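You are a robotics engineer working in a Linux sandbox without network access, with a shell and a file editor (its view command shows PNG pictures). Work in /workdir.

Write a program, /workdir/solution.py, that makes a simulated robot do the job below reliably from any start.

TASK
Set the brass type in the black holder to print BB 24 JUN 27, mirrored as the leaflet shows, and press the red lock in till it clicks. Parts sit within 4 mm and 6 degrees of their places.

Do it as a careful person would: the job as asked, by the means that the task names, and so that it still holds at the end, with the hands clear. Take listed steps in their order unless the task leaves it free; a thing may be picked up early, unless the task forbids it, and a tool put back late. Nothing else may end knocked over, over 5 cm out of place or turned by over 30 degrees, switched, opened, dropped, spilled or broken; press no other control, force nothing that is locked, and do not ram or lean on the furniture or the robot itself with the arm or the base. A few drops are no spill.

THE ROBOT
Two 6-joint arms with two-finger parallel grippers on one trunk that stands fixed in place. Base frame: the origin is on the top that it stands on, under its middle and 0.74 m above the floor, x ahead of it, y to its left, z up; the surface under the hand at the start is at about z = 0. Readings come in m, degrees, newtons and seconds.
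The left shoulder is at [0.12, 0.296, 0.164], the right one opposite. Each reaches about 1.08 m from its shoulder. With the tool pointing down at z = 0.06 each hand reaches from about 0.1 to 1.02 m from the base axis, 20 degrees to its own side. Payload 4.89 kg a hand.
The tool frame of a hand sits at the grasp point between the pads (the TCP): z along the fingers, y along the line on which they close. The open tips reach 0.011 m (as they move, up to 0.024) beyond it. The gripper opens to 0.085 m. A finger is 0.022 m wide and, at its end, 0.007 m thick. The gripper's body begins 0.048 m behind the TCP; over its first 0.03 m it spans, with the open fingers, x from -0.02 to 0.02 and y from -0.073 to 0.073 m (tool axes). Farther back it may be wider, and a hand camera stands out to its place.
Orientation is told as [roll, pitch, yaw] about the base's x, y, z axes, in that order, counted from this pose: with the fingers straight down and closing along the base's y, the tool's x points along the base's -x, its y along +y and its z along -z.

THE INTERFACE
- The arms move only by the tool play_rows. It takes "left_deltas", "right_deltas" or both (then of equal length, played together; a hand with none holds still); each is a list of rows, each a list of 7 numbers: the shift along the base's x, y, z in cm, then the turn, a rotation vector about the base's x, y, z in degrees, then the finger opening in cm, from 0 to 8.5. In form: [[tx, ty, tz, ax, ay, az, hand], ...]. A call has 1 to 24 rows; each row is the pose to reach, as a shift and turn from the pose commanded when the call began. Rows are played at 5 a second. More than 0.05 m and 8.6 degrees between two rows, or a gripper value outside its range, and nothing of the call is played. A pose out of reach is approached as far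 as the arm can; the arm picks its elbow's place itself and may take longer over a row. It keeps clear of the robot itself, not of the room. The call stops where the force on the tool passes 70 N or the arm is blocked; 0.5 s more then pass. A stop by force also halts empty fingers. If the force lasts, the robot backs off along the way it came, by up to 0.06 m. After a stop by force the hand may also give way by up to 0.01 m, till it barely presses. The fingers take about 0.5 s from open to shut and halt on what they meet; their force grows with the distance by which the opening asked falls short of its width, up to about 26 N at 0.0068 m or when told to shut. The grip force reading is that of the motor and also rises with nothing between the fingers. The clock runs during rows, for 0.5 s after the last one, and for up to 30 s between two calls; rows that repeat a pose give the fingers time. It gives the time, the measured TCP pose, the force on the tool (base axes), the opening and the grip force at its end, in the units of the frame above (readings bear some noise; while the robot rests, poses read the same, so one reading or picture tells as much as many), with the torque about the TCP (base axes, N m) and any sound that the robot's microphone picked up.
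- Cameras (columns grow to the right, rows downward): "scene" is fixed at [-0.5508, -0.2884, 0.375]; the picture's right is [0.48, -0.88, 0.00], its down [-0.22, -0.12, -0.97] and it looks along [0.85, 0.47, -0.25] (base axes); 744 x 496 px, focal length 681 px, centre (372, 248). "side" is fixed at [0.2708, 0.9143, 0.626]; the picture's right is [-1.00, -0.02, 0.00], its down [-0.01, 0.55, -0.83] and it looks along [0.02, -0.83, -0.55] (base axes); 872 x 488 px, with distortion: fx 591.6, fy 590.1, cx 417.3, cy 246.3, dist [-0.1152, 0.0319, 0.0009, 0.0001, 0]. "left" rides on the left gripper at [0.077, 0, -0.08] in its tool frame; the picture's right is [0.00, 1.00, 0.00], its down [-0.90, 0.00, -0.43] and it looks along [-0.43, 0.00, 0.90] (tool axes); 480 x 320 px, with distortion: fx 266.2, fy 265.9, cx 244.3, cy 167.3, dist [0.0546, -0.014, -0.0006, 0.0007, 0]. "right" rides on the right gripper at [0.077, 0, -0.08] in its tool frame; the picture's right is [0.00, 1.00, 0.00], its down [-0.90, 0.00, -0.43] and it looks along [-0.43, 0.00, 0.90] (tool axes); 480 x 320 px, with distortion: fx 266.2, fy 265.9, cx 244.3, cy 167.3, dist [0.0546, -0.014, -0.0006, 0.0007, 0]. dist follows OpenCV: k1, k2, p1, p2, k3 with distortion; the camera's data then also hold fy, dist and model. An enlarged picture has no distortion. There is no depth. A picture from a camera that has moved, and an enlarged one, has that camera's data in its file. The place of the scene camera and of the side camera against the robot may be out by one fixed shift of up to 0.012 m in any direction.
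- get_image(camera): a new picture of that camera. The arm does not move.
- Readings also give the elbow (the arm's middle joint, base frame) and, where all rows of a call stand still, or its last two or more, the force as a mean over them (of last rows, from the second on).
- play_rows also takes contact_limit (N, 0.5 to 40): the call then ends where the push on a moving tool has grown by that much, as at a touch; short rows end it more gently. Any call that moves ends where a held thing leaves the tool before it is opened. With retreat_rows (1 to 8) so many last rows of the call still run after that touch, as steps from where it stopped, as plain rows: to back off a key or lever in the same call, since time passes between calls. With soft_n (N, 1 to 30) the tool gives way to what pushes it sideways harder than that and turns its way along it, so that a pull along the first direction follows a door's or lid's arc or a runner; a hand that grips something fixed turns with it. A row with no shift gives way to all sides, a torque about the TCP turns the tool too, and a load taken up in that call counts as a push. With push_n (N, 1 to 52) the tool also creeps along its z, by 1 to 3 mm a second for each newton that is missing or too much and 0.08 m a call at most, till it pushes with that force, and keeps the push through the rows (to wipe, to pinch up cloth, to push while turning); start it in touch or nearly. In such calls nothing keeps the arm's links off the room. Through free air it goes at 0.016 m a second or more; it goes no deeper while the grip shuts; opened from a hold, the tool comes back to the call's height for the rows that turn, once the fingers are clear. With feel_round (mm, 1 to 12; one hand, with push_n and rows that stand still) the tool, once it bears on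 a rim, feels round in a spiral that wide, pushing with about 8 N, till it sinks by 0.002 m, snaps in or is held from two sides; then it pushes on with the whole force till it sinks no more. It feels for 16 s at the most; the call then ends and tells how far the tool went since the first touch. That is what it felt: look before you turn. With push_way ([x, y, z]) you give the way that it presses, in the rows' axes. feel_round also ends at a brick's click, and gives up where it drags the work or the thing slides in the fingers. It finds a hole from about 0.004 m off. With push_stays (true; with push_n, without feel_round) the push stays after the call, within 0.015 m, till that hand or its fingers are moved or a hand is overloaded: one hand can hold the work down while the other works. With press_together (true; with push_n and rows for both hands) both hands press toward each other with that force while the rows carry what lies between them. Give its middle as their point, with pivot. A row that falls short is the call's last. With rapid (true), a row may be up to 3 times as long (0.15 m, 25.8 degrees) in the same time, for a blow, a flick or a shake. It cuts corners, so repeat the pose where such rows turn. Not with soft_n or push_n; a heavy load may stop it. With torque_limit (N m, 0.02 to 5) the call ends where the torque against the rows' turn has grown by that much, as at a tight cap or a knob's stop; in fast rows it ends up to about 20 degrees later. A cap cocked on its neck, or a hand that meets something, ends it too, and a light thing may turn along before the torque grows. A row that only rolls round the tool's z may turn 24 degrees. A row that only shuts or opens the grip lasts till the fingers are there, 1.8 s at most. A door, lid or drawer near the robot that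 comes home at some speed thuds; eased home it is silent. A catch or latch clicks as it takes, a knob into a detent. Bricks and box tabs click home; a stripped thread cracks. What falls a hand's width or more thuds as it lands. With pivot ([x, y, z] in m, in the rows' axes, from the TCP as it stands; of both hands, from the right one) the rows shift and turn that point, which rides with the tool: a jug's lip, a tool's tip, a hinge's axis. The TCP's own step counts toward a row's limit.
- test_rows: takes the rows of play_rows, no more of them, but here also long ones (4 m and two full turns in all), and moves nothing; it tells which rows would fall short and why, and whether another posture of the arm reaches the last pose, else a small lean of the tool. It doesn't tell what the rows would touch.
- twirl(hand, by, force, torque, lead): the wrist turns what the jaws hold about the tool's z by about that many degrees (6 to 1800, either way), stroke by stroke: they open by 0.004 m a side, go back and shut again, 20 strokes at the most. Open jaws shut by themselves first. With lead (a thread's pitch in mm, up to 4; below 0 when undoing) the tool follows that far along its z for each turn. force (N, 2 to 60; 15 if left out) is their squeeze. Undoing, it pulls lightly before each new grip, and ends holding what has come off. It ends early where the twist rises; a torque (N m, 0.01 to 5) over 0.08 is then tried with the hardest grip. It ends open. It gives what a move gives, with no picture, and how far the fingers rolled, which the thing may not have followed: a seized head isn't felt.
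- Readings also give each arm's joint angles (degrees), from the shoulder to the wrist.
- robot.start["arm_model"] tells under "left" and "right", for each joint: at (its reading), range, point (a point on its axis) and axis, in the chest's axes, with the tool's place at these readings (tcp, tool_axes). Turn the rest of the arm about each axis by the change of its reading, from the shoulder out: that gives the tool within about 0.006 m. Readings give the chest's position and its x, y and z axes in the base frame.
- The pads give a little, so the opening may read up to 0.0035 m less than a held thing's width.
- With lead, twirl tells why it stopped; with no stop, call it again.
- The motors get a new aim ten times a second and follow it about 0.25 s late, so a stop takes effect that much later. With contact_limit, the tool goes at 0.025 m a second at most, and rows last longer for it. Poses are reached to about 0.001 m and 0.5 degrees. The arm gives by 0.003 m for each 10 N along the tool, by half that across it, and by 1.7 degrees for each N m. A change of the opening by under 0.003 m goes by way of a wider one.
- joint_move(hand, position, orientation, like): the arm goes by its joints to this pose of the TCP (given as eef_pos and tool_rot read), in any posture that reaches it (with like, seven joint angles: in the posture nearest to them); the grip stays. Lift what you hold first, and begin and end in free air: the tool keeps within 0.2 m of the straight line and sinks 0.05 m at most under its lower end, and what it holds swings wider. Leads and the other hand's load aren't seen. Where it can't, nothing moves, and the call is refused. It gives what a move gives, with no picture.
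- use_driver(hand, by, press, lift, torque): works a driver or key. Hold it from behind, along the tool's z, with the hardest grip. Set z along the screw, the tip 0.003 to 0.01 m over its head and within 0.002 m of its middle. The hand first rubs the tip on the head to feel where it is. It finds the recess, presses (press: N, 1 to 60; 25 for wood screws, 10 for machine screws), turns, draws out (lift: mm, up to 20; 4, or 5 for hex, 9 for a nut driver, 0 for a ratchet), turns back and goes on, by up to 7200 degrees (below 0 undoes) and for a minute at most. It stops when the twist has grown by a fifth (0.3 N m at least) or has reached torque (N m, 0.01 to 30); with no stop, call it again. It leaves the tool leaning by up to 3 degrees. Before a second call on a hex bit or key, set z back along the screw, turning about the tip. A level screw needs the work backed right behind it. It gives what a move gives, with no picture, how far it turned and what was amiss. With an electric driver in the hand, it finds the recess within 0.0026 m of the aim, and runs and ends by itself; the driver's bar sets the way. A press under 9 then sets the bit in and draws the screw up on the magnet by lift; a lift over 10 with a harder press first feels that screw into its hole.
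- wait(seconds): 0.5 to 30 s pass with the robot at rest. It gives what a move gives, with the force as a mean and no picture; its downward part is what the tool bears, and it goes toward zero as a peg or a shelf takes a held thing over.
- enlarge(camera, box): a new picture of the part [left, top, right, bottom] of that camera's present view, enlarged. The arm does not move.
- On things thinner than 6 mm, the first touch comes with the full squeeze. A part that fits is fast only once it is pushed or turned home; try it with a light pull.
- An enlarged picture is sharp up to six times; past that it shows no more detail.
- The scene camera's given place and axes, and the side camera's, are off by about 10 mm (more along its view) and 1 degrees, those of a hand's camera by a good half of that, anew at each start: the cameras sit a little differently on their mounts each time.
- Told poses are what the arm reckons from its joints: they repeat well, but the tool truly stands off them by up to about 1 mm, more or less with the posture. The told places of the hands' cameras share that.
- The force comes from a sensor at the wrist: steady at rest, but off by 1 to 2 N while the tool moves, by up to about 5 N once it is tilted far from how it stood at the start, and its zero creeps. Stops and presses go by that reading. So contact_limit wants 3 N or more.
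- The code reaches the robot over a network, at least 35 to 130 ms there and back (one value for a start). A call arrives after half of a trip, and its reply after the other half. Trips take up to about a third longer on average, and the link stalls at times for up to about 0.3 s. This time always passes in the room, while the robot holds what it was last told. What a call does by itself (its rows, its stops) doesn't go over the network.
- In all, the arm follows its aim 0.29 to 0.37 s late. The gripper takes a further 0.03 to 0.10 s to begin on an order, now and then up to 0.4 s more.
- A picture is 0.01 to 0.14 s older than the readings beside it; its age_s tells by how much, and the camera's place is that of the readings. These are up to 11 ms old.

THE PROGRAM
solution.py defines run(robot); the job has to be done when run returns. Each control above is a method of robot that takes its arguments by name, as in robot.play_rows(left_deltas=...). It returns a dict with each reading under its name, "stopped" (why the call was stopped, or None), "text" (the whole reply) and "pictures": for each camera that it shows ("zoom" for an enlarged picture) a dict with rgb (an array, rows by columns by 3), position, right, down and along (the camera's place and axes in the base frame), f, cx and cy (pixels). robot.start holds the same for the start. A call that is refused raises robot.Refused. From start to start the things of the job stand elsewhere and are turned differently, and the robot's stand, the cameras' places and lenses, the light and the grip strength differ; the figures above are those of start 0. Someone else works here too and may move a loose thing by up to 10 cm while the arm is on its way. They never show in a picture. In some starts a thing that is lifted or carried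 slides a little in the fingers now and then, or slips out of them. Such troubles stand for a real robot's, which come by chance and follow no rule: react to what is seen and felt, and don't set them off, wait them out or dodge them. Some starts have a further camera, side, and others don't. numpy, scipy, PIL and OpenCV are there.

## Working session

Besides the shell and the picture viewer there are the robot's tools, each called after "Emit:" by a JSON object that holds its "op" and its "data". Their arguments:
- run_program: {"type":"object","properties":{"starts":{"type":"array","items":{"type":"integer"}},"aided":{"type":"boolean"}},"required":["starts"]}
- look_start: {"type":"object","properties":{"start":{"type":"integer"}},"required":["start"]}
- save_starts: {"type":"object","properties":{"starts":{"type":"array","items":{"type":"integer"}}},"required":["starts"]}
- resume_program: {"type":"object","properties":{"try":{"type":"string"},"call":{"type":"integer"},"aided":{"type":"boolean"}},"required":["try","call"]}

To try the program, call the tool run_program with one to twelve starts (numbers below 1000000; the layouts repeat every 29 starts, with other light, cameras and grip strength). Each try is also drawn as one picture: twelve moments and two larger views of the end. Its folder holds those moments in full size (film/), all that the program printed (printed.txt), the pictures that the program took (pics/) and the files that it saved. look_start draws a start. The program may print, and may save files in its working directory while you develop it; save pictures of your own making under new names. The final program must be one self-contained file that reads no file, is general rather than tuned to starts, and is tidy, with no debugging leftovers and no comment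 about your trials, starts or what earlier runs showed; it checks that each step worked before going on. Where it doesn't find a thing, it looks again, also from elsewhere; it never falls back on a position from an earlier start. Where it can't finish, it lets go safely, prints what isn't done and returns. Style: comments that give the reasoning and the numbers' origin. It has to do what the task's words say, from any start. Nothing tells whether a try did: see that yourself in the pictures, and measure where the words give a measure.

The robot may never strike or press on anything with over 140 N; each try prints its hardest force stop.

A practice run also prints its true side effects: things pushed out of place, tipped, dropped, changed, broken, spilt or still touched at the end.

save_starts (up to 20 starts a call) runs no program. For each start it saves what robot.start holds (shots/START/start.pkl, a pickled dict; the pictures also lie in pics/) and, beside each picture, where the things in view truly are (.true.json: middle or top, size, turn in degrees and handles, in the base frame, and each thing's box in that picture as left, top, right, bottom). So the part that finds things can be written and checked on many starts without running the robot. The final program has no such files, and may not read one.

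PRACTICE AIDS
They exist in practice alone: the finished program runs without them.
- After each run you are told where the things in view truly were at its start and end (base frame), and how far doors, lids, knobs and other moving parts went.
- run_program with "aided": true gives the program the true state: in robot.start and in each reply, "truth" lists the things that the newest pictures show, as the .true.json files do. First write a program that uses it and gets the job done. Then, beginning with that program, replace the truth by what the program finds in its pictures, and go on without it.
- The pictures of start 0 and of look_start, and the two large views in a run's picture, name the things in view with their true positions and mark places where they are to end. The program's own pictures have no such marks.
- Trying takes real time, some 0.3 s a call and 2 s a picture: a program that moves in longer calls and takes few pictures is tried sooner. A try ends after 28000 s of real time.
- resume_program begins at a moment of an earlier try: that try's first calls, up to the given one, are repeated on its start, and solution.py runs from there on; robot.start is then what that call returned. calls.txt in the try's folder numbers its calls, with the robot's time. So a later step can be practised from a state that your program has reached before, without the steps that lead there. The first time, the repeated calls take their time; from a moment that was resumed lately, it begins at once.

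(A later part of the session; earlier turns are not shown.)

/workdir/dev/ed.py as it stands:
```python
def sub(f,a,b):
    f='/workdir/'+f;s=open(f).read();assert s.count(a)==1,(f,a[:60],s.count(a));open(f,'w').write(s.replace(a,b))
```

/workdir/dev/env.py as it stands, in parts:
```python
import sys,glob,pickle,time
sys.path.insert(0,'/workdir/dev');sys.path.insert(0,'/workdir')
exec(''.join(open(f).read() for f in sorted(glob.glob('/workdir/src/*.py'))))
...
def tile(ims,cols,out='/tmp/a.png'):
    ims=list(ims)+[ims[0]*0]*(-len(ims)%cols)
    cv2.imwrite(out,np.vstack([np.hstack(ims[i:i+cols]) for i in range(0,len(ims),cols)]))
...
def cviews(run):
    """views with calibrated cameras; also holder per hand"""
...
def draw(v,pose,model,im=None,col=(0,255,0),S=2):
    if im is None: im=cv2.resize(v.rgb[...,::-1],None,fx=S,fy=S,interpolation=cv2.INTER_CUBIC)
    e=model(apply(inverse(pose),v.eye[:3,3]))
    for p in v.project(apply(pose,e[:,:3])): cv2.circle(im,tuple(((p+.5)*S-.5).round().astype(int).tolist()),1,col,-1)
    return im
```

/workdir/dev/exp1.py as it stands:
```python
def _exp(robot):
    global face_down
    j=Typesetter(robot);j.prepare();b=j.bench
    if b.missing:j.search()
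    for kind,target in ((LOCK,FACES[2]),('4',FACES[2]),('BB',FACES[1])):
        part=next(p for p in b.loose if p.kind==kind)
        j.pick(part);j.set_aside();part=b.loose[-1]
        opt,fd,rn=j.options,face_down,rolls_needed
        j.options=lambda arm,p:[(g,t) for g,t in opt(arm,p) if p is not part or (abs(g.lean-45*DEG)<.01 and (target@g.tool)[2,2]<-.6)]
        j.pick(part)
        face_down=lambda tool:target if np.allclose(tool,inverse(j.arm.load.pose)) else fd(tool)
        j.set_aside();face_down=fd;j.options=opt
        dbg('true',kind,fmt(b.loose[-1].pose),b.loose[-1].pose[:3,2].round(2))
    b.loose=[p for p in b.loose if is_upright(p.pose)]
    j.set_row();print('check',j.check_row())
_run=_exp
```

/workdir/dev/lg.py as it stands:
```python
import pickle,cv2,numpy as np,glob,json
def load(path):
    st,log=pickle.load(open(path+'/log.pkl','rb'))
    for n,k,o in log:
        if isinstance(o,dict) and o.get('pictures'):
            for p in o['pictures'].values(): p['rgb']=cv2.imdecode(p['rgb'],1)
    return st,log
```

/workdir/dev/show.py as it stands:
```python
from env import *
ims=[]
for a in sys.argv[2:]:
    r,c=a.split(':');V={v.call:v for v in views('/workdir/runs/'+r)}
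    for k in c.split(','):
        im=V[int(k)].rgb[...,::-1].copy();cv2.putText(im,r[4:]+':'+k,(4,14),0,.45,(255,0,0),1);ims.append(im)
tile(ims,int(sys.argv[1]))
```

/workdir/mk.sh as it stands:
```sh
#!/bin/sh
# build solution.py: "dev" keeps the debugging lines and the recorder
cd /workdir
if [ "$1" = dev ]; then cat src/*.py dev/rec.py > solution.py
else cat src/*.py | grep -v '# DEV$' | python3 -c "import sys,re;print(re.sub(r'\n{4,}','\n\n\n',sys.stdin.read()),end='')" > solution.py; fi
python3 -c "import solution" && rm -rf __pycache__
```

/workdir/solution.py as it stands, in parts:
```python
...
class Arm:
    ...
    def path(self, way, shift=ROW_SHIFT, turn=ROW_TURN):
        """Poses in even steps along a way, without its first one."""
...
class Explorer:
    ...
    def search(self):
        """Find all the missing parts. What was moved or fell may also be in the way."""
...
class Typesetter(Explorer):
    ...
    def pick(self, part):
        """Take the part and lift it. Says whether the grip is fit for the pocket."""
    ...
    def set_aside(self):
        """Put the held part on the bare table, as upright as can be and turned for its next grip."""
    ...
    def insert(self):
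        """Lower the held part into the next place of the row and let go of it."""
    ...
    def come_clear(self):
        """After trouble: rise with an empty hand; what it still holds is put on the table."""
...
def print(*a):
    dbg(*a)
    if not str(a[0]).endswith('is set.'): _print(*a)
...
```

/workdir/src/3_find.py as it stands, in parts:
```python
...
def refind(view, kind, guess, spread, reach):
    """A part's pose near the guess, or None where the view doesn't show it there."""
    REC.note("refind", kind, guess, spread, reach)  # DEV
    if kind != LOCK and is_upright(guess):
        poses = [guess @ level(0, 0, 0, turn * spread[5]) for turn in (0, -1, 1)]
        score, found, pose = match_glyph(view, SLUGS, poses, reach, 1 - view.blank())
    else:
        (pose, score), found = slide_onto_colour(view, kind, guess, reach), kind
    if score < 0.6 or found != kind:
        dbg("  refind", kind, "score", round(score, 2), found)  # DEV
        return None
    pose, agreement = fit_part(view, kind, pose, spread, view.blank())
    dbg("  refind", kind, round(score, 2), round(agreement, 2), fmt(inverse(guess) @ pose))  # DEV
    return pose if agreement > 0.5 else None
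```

Emit:
{"op": "run_program", "data": {"starts": [5]}}

```text
start 5: the program ran to its end; ended at 84 s after 85 calls; force stops 0; side effects: none; picture: runs/017_start5/film.png
truly, at the start (base frame, m): figure seven type slug middle [0.149, -0.048, 0.013], turned -86.0 degrees; figure two type slug middle [0.209, 0.01, 0.013], turned -175.0 degrees; june type slug middle [0.165, -0.182, 0.013], turned 135.0 degrees; figure four type slug middle [0.437, 0.077, 0.013], turned 153.0 degrees; figure two type slug middle [0.434, -0.029, 0.013], turned 80.0 degrees; best before type slug middle [0.445, -0.175, 0.013], turned 133.0 degrees; type lock middle [0.14, 0.072, 0.017], turned 63.0 degrees; leaflet middle [0.602, 0.068, 0.133], turned -97.0 degrees; january type slug middle [0.36, -0.265, 0.018], turned -87.0 degrees; word tray middle [0.325, -0.22, 0.006], turned -90.0 degrees; figure three type slug middle [0.36, 0.32, 0.018], turned -92.0 degrees; july type slug middle [0.29, -0.175, 0.018], turned -88.0 degrees; figure tray middle [0.325, 0.32, 0.006], turned -90.0 degrees
truly, at the end (base frame, m): figure seven type slug middle [0.149, -0.048, 0.013], turned -86.0 degrees; figure two type slug middle [0.209, 0.01, 0.013], turned -175.0 degrees; june type slug middle [0.165, -0.182, 0.013], turned 135.0 degrees; figure four type slug middle [0.437, 0.077, 0.013], turned 153.0 degrees; figure two type slug middle [0.434, -0.029, 0.013], turned 80.0 degrees; best before type slug middle [0.445, -0.175, 0.013], turned 133.0 degrees; type lock middle [0.221, 0.102, 0.017], turned 66.0 degrees; july type slug middle [0.29, -0.175, 0.018], turned -88.0 degrees; figure tray middle [0.325, 0.32, 0.006], turned -90.0 degrees; figure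 three type slug middle [0.36, 0.32, 0.018], turned -92.0 degrees; word tray middle [0.325, -0.22, 0.006], turned -90.0 degrees; january type slug middle [0.36, -0.265, 0.018], turned -87.0 degrees
~^^^^^^
  File "solution.py", line 1443, in pick
    self.confirm(part)
    ~~~~~~~~~~~~^^^^^^
  File "solution.py", line 1433, in confirm
    raise Trouble(f"{part.kind} is no longer where it was seen")
<run_path>.Trouble: lock is no longer where it was seen

calls 85 cpu 11.5 time 83.4
```

```bash
cd /workdir && grep -v "refind\|found\|calibr" runs/017_start5/dev.txt | cut -c1-160 | head -70
```

```text
[26] leaflet ([603.59, 70.72, 0.0], [-0.0, -0.0, -96.69])
[37]   lock 0.86 0.86
[37]   unread []
[41]   unread []
[45]   unread []
[69] leaflet ([605.72, 66.57, 0.0], [-0.0, -0.0, -97.33])
[73]   unread []
[76]   unread []
[79]   unread []
[80] pick lock left 0 0 0.028 3
[85] Traceback (most recent call last):
  File "solution.py", line 1674, in run
    try: _run(r)
         ~~~~^^^
  File "solution.py", line 1687, in _exp
    j.pick(part);j.set_aside();part=b.loose[-1]
    ~~~~~~^^^^^^
  File "solution.py", line 1443, in pick
    self.confirm(part)
    ~~~~~~~~~~~~^^^^^^
  File "solution.py", line 1433, in confirm
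    raise Trouble(f"{part.kind} is no longer where it was seen")
<run_path>.Trouble: lock is no longer where it was seen
```

```bash
cd /workdir && python3 - <<'E'
import sys;sys.path.insert(0,'/workdir/dev')
from ed import sub
sub('dev/exp1.py',"""        part=next(p for p in b.loose if p.kind==kind)
        j.pick(part);j.set_aside();part=b.loose[-1]
""","""        while True:
            try:
                j.pick(next(p for p in b.loose if p.kind==kind));j.set_aside();part=b.loose[-1];break
            except Trouble as t: print(t);j.come_clear();j.search()
""")
E
./mk.sh dev && cat dev/exp1.py >> solution.py
```

```text
(no output)
```

Emit:
{"op": "run_program", "data": {"starts": [5]}}

```text
start 5: the program ran to its end; ended at 106 s after 101 calls; force stops 0; side effects: none; picture: runs/018_start5/film.png
truly, at the start (base frame, m): figure seven type slug middle [0.149, -0.048, 0.013], turned -86.0 degrees; figure two type slug middle [0.209, 0.01, 0.013], turned -175.0 degrees; june type slug middle [0.165, -0.182, 0.013], turned 135.0 degrees; figure four type slug middle [0.437, 0.077, 0.013], turned 153.0 degrees; figure two type slug middle [0.434, -0.029, 0.013], turned 80.0 degrees; best before type slug middle [0.445, -0.175, 0.013], turned 133.0 degrees; type lock middle [0.14, 0.072, 0.017], turned 63.0 degrees; leaflet middle [0.602, 0.068, 0.133], turned -97.0 degrees; january type slug middle [0.36, -0.265, 0.018], turned -87.0 degrees; word tray middle [0.325, -0.22, 0.006], turned -90.0 degrees; figure three type slug middle [0.36, 0.32, 0.018], turned -92.0 degrees; july type slug middle [0.29, -0.175, 0.018], turned -88.0 degrees; figure tray middle [0.325, 0.32, 0.006], turned -90.0 degrees
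truly, at the end (base frame, m): figure seven type slug middle [0.149, -0.048, 0.013], turned -86.0 degrees; figure two type slug middle [0.209, 0.01, 0.013], turned -175.0 degrees; june type slug middle [0.165, -0.182, 0.013], turned 135.0 degrees; figure four type slug middle [0.437, 0.077, 0.013], turned 153.0 degrees; figure two type slug middle [0.434, -0.029, 0.013], turned 80.0 degrees; best before type slug middle [0.445, -0.175, 0.013], turned 133.0 degrees; type lock middle [0.24, 0.061, 0.017], turned 60.0 degrees; july type slug middle [0.29, -0.175, 0.018], turned -88.0 degrees; word tray middle [0.325, -0.22, 0.006], turned -90.0 degrees; figure tray middle [0.325, 0.32, 0.006], turned -90.0 degrees; figure three type slug middle [0.36, 0.32, 0.018], turned -92.0 degrees; january type slug middle [0.36, -0.265, 0.018], turned -87.0 degrees; leaflet middle [0.602, 0.068, 0.133], turned -97.0 degrees
~^^^^^^
  File "solution.py", line 1443, in pick
    self.confirm(part)
    ~~~~~~~~~~~~^^^^^^
  File "solution.py", line 1433, in confirm
    raise Trouble(f"{part.kind} is no longer where it was seen")
<run_path>.Trouble: lock is no longer where it was seen

calls 101 cpu 11.4 time 105.8
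```

```bash
cd /workdir && grep -v "refind\|found\|calibr\|unread ..$\|leaflet" runs/018_start5/dev.txt | cut -c1-150 | head -64
```

```text
[37]   lock 0.91 0.86
[81] pick lock left 0 0 0.028 3
[86]   beside ([1.3, -0.06, -0.91], [-0.21, -0.06, -0.16]) z -0.6
[90] aside ([240.0, 60.0, 17.0], [0.0, 0.0, 60.0]) 3
[93]   stands ([-0.08, 0.1, -0.4], [0.1, 0.1, -0.1]) [-0.3  0.   0.9]
[96] pick lock left 1 45 0.028 3
[101] Traceback (most recent call last):
  File "solution.py", line 1674, in run
    try: _run(r)
         ~~~~^^^
  File "solution.py", line 1692, in _exp
    j.pick(part)
    ~~~~~~^^^^^^
  File "solution.py", line 1443, in pick
    self.confirm(part)
    ~~~~~~~~~~~~^^^^^^
  File "solution.py", line 1433, in confirm
    raise Trouble(f"{part.kind} is no longer where it was seen")
<run_path>.Trouble: lock is no longer where it was seen
```

```bash
cd /workdir && grep "refind" runs/018_start5/dev.txt | cut -c1-150; python3 dev/show.py 3 018_start5:95,98,101
```

```text
[83]   refind lock 0.95 0.8 ([-1.01, -4.55, 4.22], [0.12, 0.35, 0.47])
[86]   refind lock 0.9 0.82 ([-0.63, 0.05, -0.85], [0.08, -0.23, 0.01])
[98]   refind lock 0.93 0.71 ([1.57, -0.8, -0.58], [0.04, -1.43, -0.36])
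[101]   refind lock 0.93 0.39 ([0.37, 0.22, -1.77], [0.02, -0.57, -0.09])Traceback (most recent call last):
  File "/workdir/dev/show.py", line 6, in <module>
    im=V[int(k)].rgb[...,::-1].copy();cv2.putText(im,r[4:]+':'+k,(4,14),0,.45,(255,0,0),1);ims.append(im)
       ~^^^^^^^^
KeyError: 95
```

View /tmp/a.png

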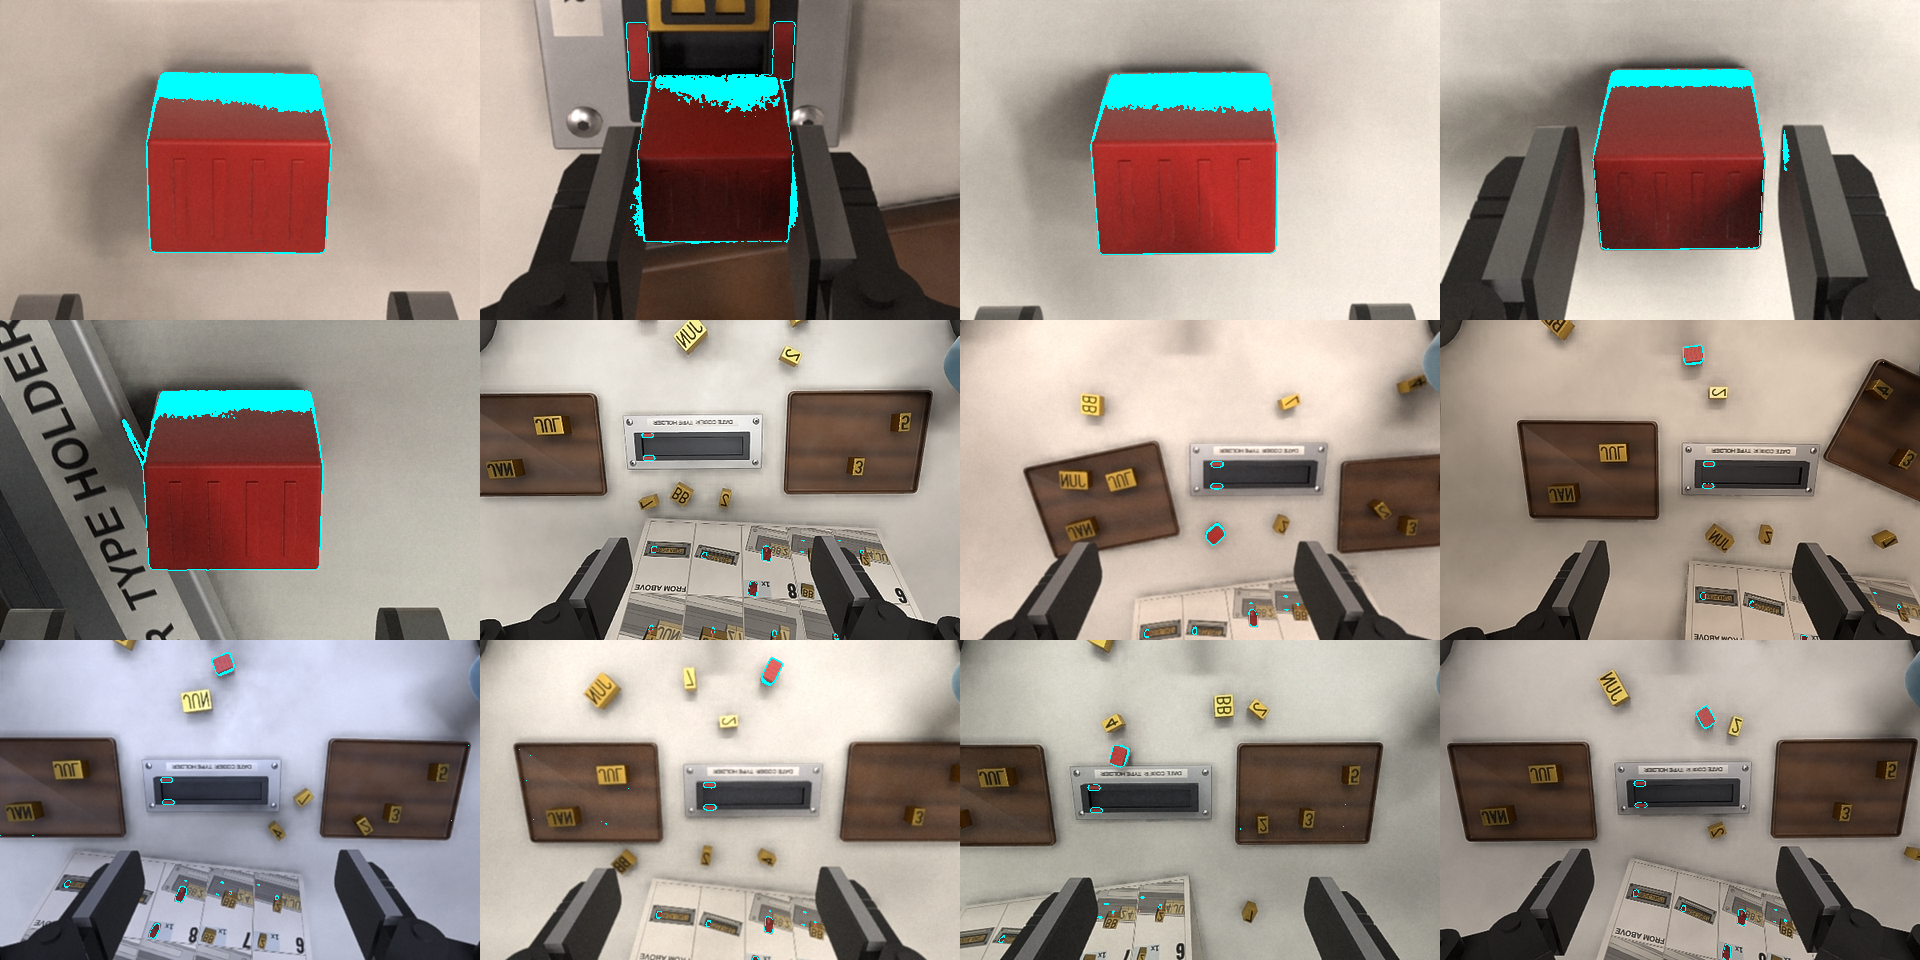

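```bash
cd /workdir/dev && cat > rf.py <<'E'
import env
from env import *
ims=[];env.dbg=lambda *a:print(*a)
for a in sys.argv[2:]:
    r,c=a.split(':');V,H=cviews(r);N=pickle.load(open(f'/workdir/runs/{r}/notes.pkl','rb'))
    for k in map(int,c.split(',')):
        n=[n for n in N if n[0]==k and n[1]=='refind'][0];v=V[k]
        kind,guess,spread,reach=n[2:]
        keep=[];fp=env.fit_part
        def spy(*a):
            keep.append(fp(*a));return keep[-1]
        env.fit_part=spy;refind(v,kind,guess,spread,reach);env.fit_part=fp
        ims.append(draw(v,keep[0][0] if keep else guess,partial(part_edges,kind),S=1.3))
tile(ims,int(sys.argv[1]))
E
python3 rf.py 2 018_start5:98,101
```

```text
  refind lock 0.93 0.71 ([1.57, -0.8, -0.58], [0.04, -1.43, -0.36])
  refind lock 0.93 0.39 ([0.37, 0.22, -1.77], [0.02, -0.57, -0.1])
```

View /tmp/a.png

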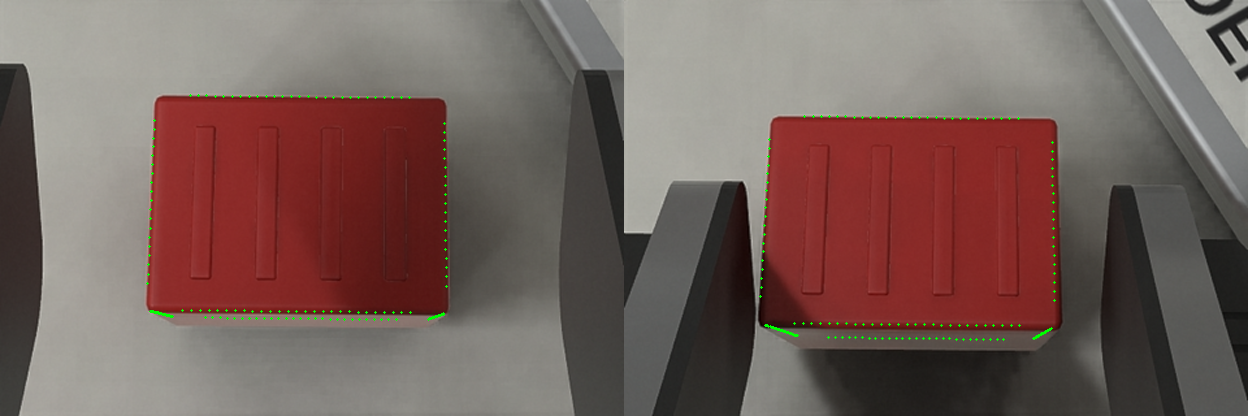

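```bash
cd /workdir/dev && python3 rf.py 2 018_start5:83,86 && python3 - <<'E'
import cv2,numpy as np,json,glob
a=cv2.imread('/tmp/a.png');ims=[]
for s in (2,6,10,14,19,22):
    for cam in('scene','side'):
        f=glob.glob(f'/workdir/shots/{s}/pics/*{cam}.true.json')
        if not f:continue
        T=json.load(open(f[0]));T=T['things'] if isinstance(T,dict) else T
        for t in T:
            if 'lock' in t['name']:
                l,u,r,b=t['box'];im=cv2.imread(f[0].replace('.true.json','.png'));x,y=int((l+r)/2),int((u+b)/2)
                ims.append(cv2.resize(im[y-20:y+20,x-20:x+20],(208,208),interpolation=cv2.INTER_CUBIC))
ims=(ims*6)[:6]
cv2.imwrite('/tmp/a.png',np.vstack([a,np.hstack(ims)]))
E
```

```text
  refind lock 0.95 0.8 ([-1.0, -4.55, 4.23], [0.12, 0.35, 0.47])
  refind lock 0.9 0.82 ([-0.62, 0.05, -0.85], [0.08, -0.23, 0.01])
```

View /tmp/a.png

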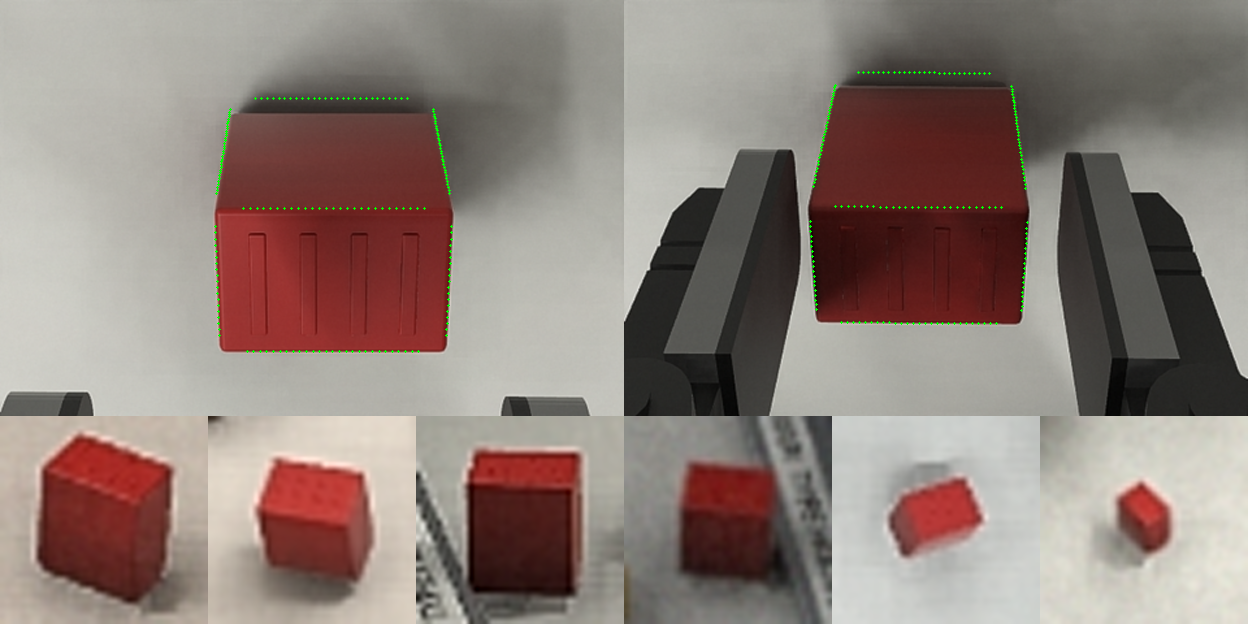

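```bash
cd /workdir && sed -i 's/return pose if agreement > 0.5 else None/return pose if agreement > 0.3 else None/' src/3_find.py && ./mk.sh dev && cat dev/exp1.py >> solution.py
```

```text
(no output)
```

Emit:
{"op": "run_program", "data": {"starts": [5]}}

```text
start 5: the program ran to its end; ended at 150 s after 146 calls; force stops 0; side effects: none; picture: runs/019_start5/film.png
truly, at the start (base frame, m): figure seven type slug middle [0.149, -0.048, 0.013], turned -86.0 degrees; figure two type slug middle [0.209, 0.01, 0.013], turned -175.0 degrees; june type slug middle [0.165, -0.182, 0.013], turned 135.0 degrees; figure four type slug middle [0.437, 0.077, 0.013], turned 153.0 degrees; figure two type slug middle [0.434, -0.029, 0.013], turned 80.0 degrees; best before type slug middle [0.445, -0.175, 0.013], turned 133.0 degrees; type lock middle [0.14, 0.072, 0.017], turned 63.0 degrees; leaflet middle [0.602, 0.068, 0.133], turned -97.0 degrees; january type slug middle [0.36, -0.265, 0.018], turned -87.0 degrees; word tray middle [0.325, -0.22, 0.006], turned -90.0 degrees; figure three type slug middle [0.36, 0.32, 0.018], turned -92.0 degrees; july type slug middle [0.29, -0.175, 0.018], turned -88.0 degrees; figure tray middle [0.325, 0.32, 0.006], turned -90.0 degrees
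truly, at the end (base frame, m): figure seven type slug middle [0.149, -0.048, 0.013], turned -86.0 degrees; figure two type slug middle [0.209, 0.01, 0.013], turned -175.0 degrees; june type slug middle [0.165, -0.182, 0.013], turned 135.0 degrees; figure four type slug middle [0.399, 0.04, 0.013], turned 150.0 degrees; figure two type slug middle [0.434, -0.029, 0.013], turned 80.0 degrees; best before type slug middle [0.445, -0.175, 0.013], turned 133.0 degrees; type lock middle [0.238, 0.061, 0.01], turned 150.0 degrees; figure three type slug middle [0.36, 0.32, 0.018], turned -92.0 degrees; figure tray middle [0.325, 0.32, 0.006], turned -90.0 degrees
on.py", line 1692, in _exp
    j.pick(part)
    ~~~~~~^^^^^^
  File "solution.py", line 1438, in pick
    grip = self.approach(part)
  File "solution.py", line 1426, in approach
    raise Lost(f"{part.kind} is out of reach")
<run_path>.Lost: 4 is out of reach

calls 146 cpu 13.6 time 150.3
```

```bash
cd /workdir && grep -v "refind\|found\|calibr\|unread ..$\|leaflet" runs/019_start5/dev.txt | cut -c1-150 | head -64
```

```text
[37]   lock 0.9 0.86
[45]   unread [(False, [362.0, 323.0])]
[75]   unread [(False, [359.0, 313.0])]
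[83] pick lock left 0 0 0.028 3
[88]   beside ([1.39, -0.09, -0.8], [0.17, -0.34, -0.33]) z -0.6
[92] aside ([240.0, 60.0, 17.0], [0.0, 0.0, 60.0]) 3
[95]   stands ([0.04, 0.2, -0.09], [0.1, 0.1, -0.1]) [0.1 0.  0.5]
[98] pick lock left 1 45 0.028 3
[103]   beside ([1.87, 0.59, -1.63], [0.38, -0.88, -0.28]) z -2.5
[125] aside ([240.0, 60.0, 10.0], [-110.4, 29.58, 110.4]) 3
[128]   stands ([-0.99, 0.24, 0.05], [0.26, -0.2, -0.14]) [-1.4 -0.5  3.2]
[130] true lock ([240.0, 60.0, 10.0], [-110.4, 29.58, 110.4]) [-0.87  0.5   0.  ]
[131] pick 4 left 0 0 0.028 3
[136]   beside ([-0.1, -0.21, -0.45], [-0.01, -0.01, 0.1]) z 0.2
[139] aside ([400.0, 40.0, 13.0], [0.0, 0.0, 150.0]) 3
[142]   stands ([-0.23, 0.16, 0.25], [-0.1, 0.1, -0.1]) [-0.5  0.   0.2]
[146] Traceback (most recent call last):
  File "solution.py", line 1674, in run
    try: _run(r)
         ~~~~^^^
  File "solution.py", line 1692, in _exp
    j.pick(part)
    ~~~~~~^^^^^^
  File "solution.py", line 1438, in pick
    grip = self.approach(part)
  File "solution.py", line 1426, in approach
    raise Lost(f"{part.kind} is out of reach")
<run_path>.Lost: 4 is out of reach
```

```bash
cd /workdir && ./mk.sh dev && sed -n '128,133p' runs/019_start5/calls.txt | cut -c1-120
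```

```text
128 122.8 s play_rows
129 124.5 s play_rows
130 125.8 s play_rows
131 126.0 s test_rows
132 128.1 s play_rows
133 128.2 s enlarge
```

Emit:
{"op": "resume_program", "data": {"try": "019_start5", "call": 130}}

```text
start 5: the program ran to its end; ended at 126 s after 0 calls; force stops 0; side effects: none; picture: runs/020_start5/film.png
truly, at the start (base frame, m): figure seven type slug middle [0.149, -0.048, 0.013], turned -86.0 degrees; figure two type slug middle [0.209, 0.01, 0.013], turned -175.0 degrees; june type slug middle [0.165, -0.182, 0.013], turned 135.0 degrees; figure four type slug middle [0.437, 0.077, 0.013], turned 153.0 degrees; figure two type slug middle [0.434, -0.029, 0.013], turned 80.0 degrees; best before type slug middle [0.445, -0.175, 0.013], turned 133.0 degrees; type lock middle [0.14, 0.072, 0.017], turned 63.0 degrees; leaflet middle [0.602, 0.068, 0.133], turned -97.0 degrees; january type slug middle [0.36, -0.265, 0.018], turned -87.0 degrees; word tray middle [0.325, -0.22, 0.006], turned -90.0 degrees; figure three type slug middle [0.36, 0.32, 0.018], turned -92.0 degrees; july type slug middle [0.29, -0.175, 0.018], turned -88.0 degrees; figure tray middle [0.325, 0.32, 0.006], turned -90.0 degrees
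truly, at the end (base frame, m): figure seven type slug middle [0.149, -0.048, 0.013], turned -86.0 degrees; figure two type slug middle [0.209, 0.01, 0.013], turned -175.0 degrees; june type slug middle [0.165, -0.182, 0.013], turned 135.0 degrees; figure four type slug middle [0.437, 0.077, 0.013], turned 153.0 degrees; figure two type slug middle [0.434, -0.029, 0.013], turned 80.0 degrees; best before type slug middle [0.445, -0.175, 0.013], turned 133.0 degrees; type lock middle [0.238, 0.061, 0.01], turned 150.0 degrees; july type slug middle [0.29, -0.175, 0.018], turned -88.0 degrees; figure tray middle [0.325, 0.32, 0.006], turned -90.0 degrees; figure three type slug middle [0.36, 0.32, 0.018], turned -92.0 degrees; word tray middle [0.325, -0.22, 0.006], turned -90.0 degrees; january type slug middle [0.36, -0.265, 0.018], turned -87.0 degrees; leaflet middle [0.602, 0.068, 0.133], turned -97.0 degrees
m(robot, "right"), Arm(robot, "left")]
                 ~~~^^^^^^^^^^^^^^^^
  File "solution.py", line 871, in __init__
    self.camera = Camera(robot.start["pictures"][name], self.pose)
                         ~~~~~~~~~~~~~~~~~~~~~~~^^^^^^
KeyError: 'right'

calls 0 cpu 0.0 time 0.0
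```

```bash
cd /workdir; ls; ls runs | tail -8; wc -l src/*.py dev/*.py; cat mk.sh; cat src/1_head.py
```

```text
dev
dump.py
maps.py
mk.sh
pics
runs
sheet.py
shots
solution.py
src
start0
015_start4
015_start5
015_start6
016_start5
017_start5
018_start5
019_start5
020_start5
   197 src/1_head.py
   282 src/2_view.py
   344 src/3_find.py
   170 src/4_arm.py
   176 src/5_bench.py
   475 src/6_job.py
    36 dev/ba1.py
    35 dev/base.py
    16 dev/c1.py
    10 dev/c2.py
    22 dev/c3.py
    15 dev/c4.py
    15 dev/c5.py
    23 dev/c6.py
    13 dev/c7.py
    14 dev/c8.py
    13 dev/calls.py
    20 dev/clear.py
    10 dev/d1.py
    21 dev/d2.py
     2 dev/ed.py
    45 dev/env.py
    18 dev/exp1.py
    39 dev/g1.py
    22 dev/geo.py
    30 dev/lf.py
     7 dev/lg.py
    16 dev/o1.py
     6 dev/o2.py
    36 dev/rec.py
    14 dev/rf.py
     7 dev/show.py
    14 dev/t1.py
    32 dev/t2.py
    24 dev/t3.py
    23 dev/t4.py
  2242 total
#!/bin/sh
# build solution.py: "dev" keeps the debugging lines and the recorder
cd /workdir
if [ "$1" = dev ]; then cat src/*.py dev/rec.py > solution.py
else cat src/*.py | grep -v '# DEV$' | python3 -c "import sys,re;print(re.sub(r'\n{4,}','\n\n\n',sys.stdin.read()),end='')" > solution.py; fi
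python3 -c "import solution" && rm -rf __pycache__
"""Set the date coder's brass type to print BB 24 JUN 27 and press the red lock home.

The hand cameras do all the seeing. Each is first calibrated on the holder, which is
screwed to the table. Every part is then read by its raised glyph, gripped across its
28 mm, measured again in the fingers together with the pocket, and lowered in by touch.
Lengths are in metres and angles in radians unless a comment says otherwise; a pose is
a 4 x 4 matrix in the base frame.
"""
import re
from dataclasses import dataclass
from functools import lru_cache, partial
from itertools import pairwise, product

import cv2
import numpy as np
from scipy import ndimage
from scipy.optimize import least_squares, minimize
from scipy.spatial.transform import Rotation

MM = 0.001
DEG = np.pi / 180

# ---------------------------------------------------------------------------------------
# The things of the job. Their sizes were measured in enlarged hand-camera pictures.
# ---------------------------------------------------------------------------------------

# Part frame: origin in the middle, x along the line of print, y to the top of the
# letters, z out of the printing face.
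LOCK = "lock"
WIDTH = {"2": 16, "3": 16, "4": 16, "5": 16, "7": 16, "BB": 30,
         "JAN": 44, "JUN": 44, "JUL": 44, LOCK: 20}
SIZE = {kind: np.array([width, 28, 34 if kind == LOCK else 26]) * MM
        for kind, width in WIDTH.items()}
SLUGS = [kind for kind in WIDTH if kind != LOCK]

# Steps 2 to 8 of the leaflet: from the holder's plain end to its red marks.
ROW = ["7", "2", "JUN", "4", "2", "BB", LOCK]

# Holder frame: origin on the table under the pocket's middle, x towards the red marks,
# y away from the label. A part stands right when its frame is parallel to this one.
POCKET = np.array([81.3, 14.75]) * MM    # half length, half width
BLOCK = np.array([92.7, 22.2]) * MM     # half sizes of the black block
PLATE = np.array([[-114, -49], [114, 39]]) * MM
LABEL = np.array([[-75, -45], [75, -30.9]]) * MM
MARKS = [np.array([[62.5, y - 2.42], [78.8, y + 2.42]]) * MM for y in (-18.6, 18.6)]
SCREWS = np.array(list(product((-104, 104), (-39, 29), [10.15]))) * MM
PLATE_TOP, FLOOR, RIM, MARK_TOP = 8 * MM, 16 * MM, 26 * MM, 27 * MM
TRAY_FLOOR = 5 * MM

# The leaflet leans back at 60 degrees on a flat foot. Its frame: origin in the middle of
# the line where the sheet's plane meets the table, x along the print, y to the back.
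LEAFLET_SLOPE = 60 * DEG
LEAFLET = np.array([420, 198, 265]) * MM

STROKE, RELIEF = 2.4 * MM, 1.9 * MM      # width and height of a glyph's strokes
BEVEL = 0.2 * MM                        # rounded corners make a body look this much smaller


def body_size(kind):
    """The size of what has a part's colour: all of it but a slug's black strokes."""
    return SIZE[kind] - [2 * BEVEL, 2 * BEVEL, 2 * BEVEL if kind == LOCK else RELIEF]


def body_middle(kind):
    return np.array([0, 0, 0 if kind == LOCK else -RELIEF / 2])


def arc(x, y, rx, ry, start, end):
    """Points on an elliptic arc, from start to end degrees."""
    angles = np.linspace(start, end, 9) * DEG
    return list(zip(x + rx * np.cos(angles), y + ry * np.sin(angles)))


# The middle lines of the strokes, mirrored as they stand on the slugs. The spare
# slugs are listed too, so that each is read as what it is and not as its nearest likeness.
LETTER_PITCH, FONT_UNIT = 13.7, 0.98 * MM
FONT = {
    "2": [arc(0, 5.3, 4.3, 4.35, 6, 200) + [(4.3, -9.65), (-4.3, -9.65)]],
    "3": [arc(0.1, 5.1, 3.85, 4.55, 20, 270), arc(0.1, -4.55, 4.35, 5.1, 90, 340)],
    "4": [[(-2.65, -9.65), (-2.65, 9.65), (4.25, -4.3), (-4.9, -4.3)]],
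    "5": [[(-3.65, 9.65), (3.25, 9.65), (3.65, 0.9)] + arc(0.1, -3.6, 4.35, 6.0, 87, 336)],
    "7": [[(4.3, 9.65), (-4.3, 9.65), (1.75, -9.65)]],
    "A": [[(-4.35, -9.65), (0, 9.65), (4.35, -9.65)], [(-3, -3.9), (3, -3.9)]],
    "B": [[(4.4, 0.55)] + arc(0.6, 5.1, 4.2, 4.55, 270, 90) + [(4.4, 9.65), (4.4, -9.65)]
          + arc(0.5, -4.55, 4.7, 5.1, 270, 90)],
    "J": [[(-3.75, 9.65)] + arc(0.35, -4.9, 4.1, 4.75, 180, 355)],
    "L": [[(4.3, 9.65), (4.3, -9.65), (-4.35, -9.65)]],
    "N": [[(-4.35, 9.65), (-4.35, -9.65), (4.35, 9.65), (4.35, -9.65)]],
    "U": [[(-4.35, 9.65)] + arc(0, -4.9, 4.35, 4.75, 180, 360) + [(4.35, 9.65)]],
}


# ---------------------------------------------------------------------------------------
# Poses
# ---------------------------------------------------------------------------------------

def pose_of(position=(0, 0, 0), turn=(0, 0, 0)):
    """The pose with this position and rotation vector."""
    pose = np.eye(4)
    pose[:3, :3] = Rotation.from_rotvec(turn).as_matrix()
    pose[:3, 3] = position
    return pose


def level(x, y, z, yaw):
    return pose_of((x, y, z), (0, 0, yaw))


def nudged(pose, step):
    """The pose shifted by step[:3] and turned by step[3:], both in its own axes."""
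    return pose @ pose_of(step[:3], step[3:6])


def raised(pose, height):
    return pose_of((0, 0, height)) @ pose


def apply(pose, points):
    return np.asarray(points) @ pose[:3, :3].T + pose[:3, 3]


def inverse(pose):
    return np.linalg.inv(pose)


def turn_of(pose):
    return Rotation.from_matrix(pose[:3, :3]).as_rotvec()


def yaw_of(pose):
    return np.arctan2(pose[1, 0], pose[0, 0])


def wrap(angle):
    return (angle + np.pi) % (2 * np.pi) - np.pi


def apart(a, b):
    """The level distance between two poses."""
    return np.linalg.norm(a[:2, 3] - b[:2, 3])


def between(a, b):
    """How far two poses are from each other, and the angle between them."""
    off = inverse(a) @ b
    return np.linalg.norm(off[:3, 3]), np.linalg.norm(turn_of(off))


# The turns that bring each face of a part down, the upright one first.
FACES = [pose_of(turn=np.array(turn) * DEG) for turn in
         [(0, 0, 0), (90, 0, 0), (0, 90, 0), (-90, 0, 0), (0, -90, 0), (180, 0, 0)]]


def resting_face(pose):
    return max(FACES, key=lambda face: face[2, :3] @ pose[2, :3])


def is_upright(pose):
    return resting_face(pose) is FACES[0]


def corners(size):
    return np.array(list(product((-0.5, 0.5), repeat=3))) * size


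def outline(box, z):
    """The corners of a level rectangle, anticlockwise."""
    (x0, y0), (x1, y1) = box
    return np.array([(x0, y0, z), (x1, y0, z), (x1, y1, z), (x0, y1, z)])


def box_distance(points, pose, size):
    """How far the points are from a box; below zero inside it."""
    beyond = np.abs(apply(inverse(pose), points)) - np.asarray(size) / 2
    return (np.linalg.norm(np.maximum(beyond, 0), axis=-1)
            + np.minimum(beyond.max(axis=-1), 0))


def tip_reach(opening):
    """How far the fingertips stand beyond the TCP, found by touching the table with them."""
    return np.interp(opening, [0.028, 0.038, 0.050, 0.085], [0.0237, 0.0227, 0.0207, 0.011])


def finger_sections(opening, padding=0.0):
    """For each finger, the corners of its cross sections from tip to palm, in tool axes."""
    inner, tip = opening / 2 / MM, tip_reach(opening) / MM
    # Half width, inner y, outer y and z in mm, as the side camera shows the gripper.
    sections = [(11, inner, inner + 8, tip + padding / MM), (12, inner, inner + 14, tip - 14),
                (13.5, inner, inner + 19, tip - 32), (19.5, inner - 3, inner + 40, tip - 44),
                (20, 5, 73, -48), (20, 5, 73, -78)]
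    pad = padding / MM
    return np.array([[[(x * (half + pad), side * y, z) for x in (-1, 1) for y in (near, far + pad)]
                      for half, near, far, z in sections] for side in (-1, 1)]) * MM


def fmt(pose):  # DEV
    return (pose[:3, 3] * 1000).round(2).tolist(), (turn_of(pose) / DEG).round(2).tolist()  # DEV
```

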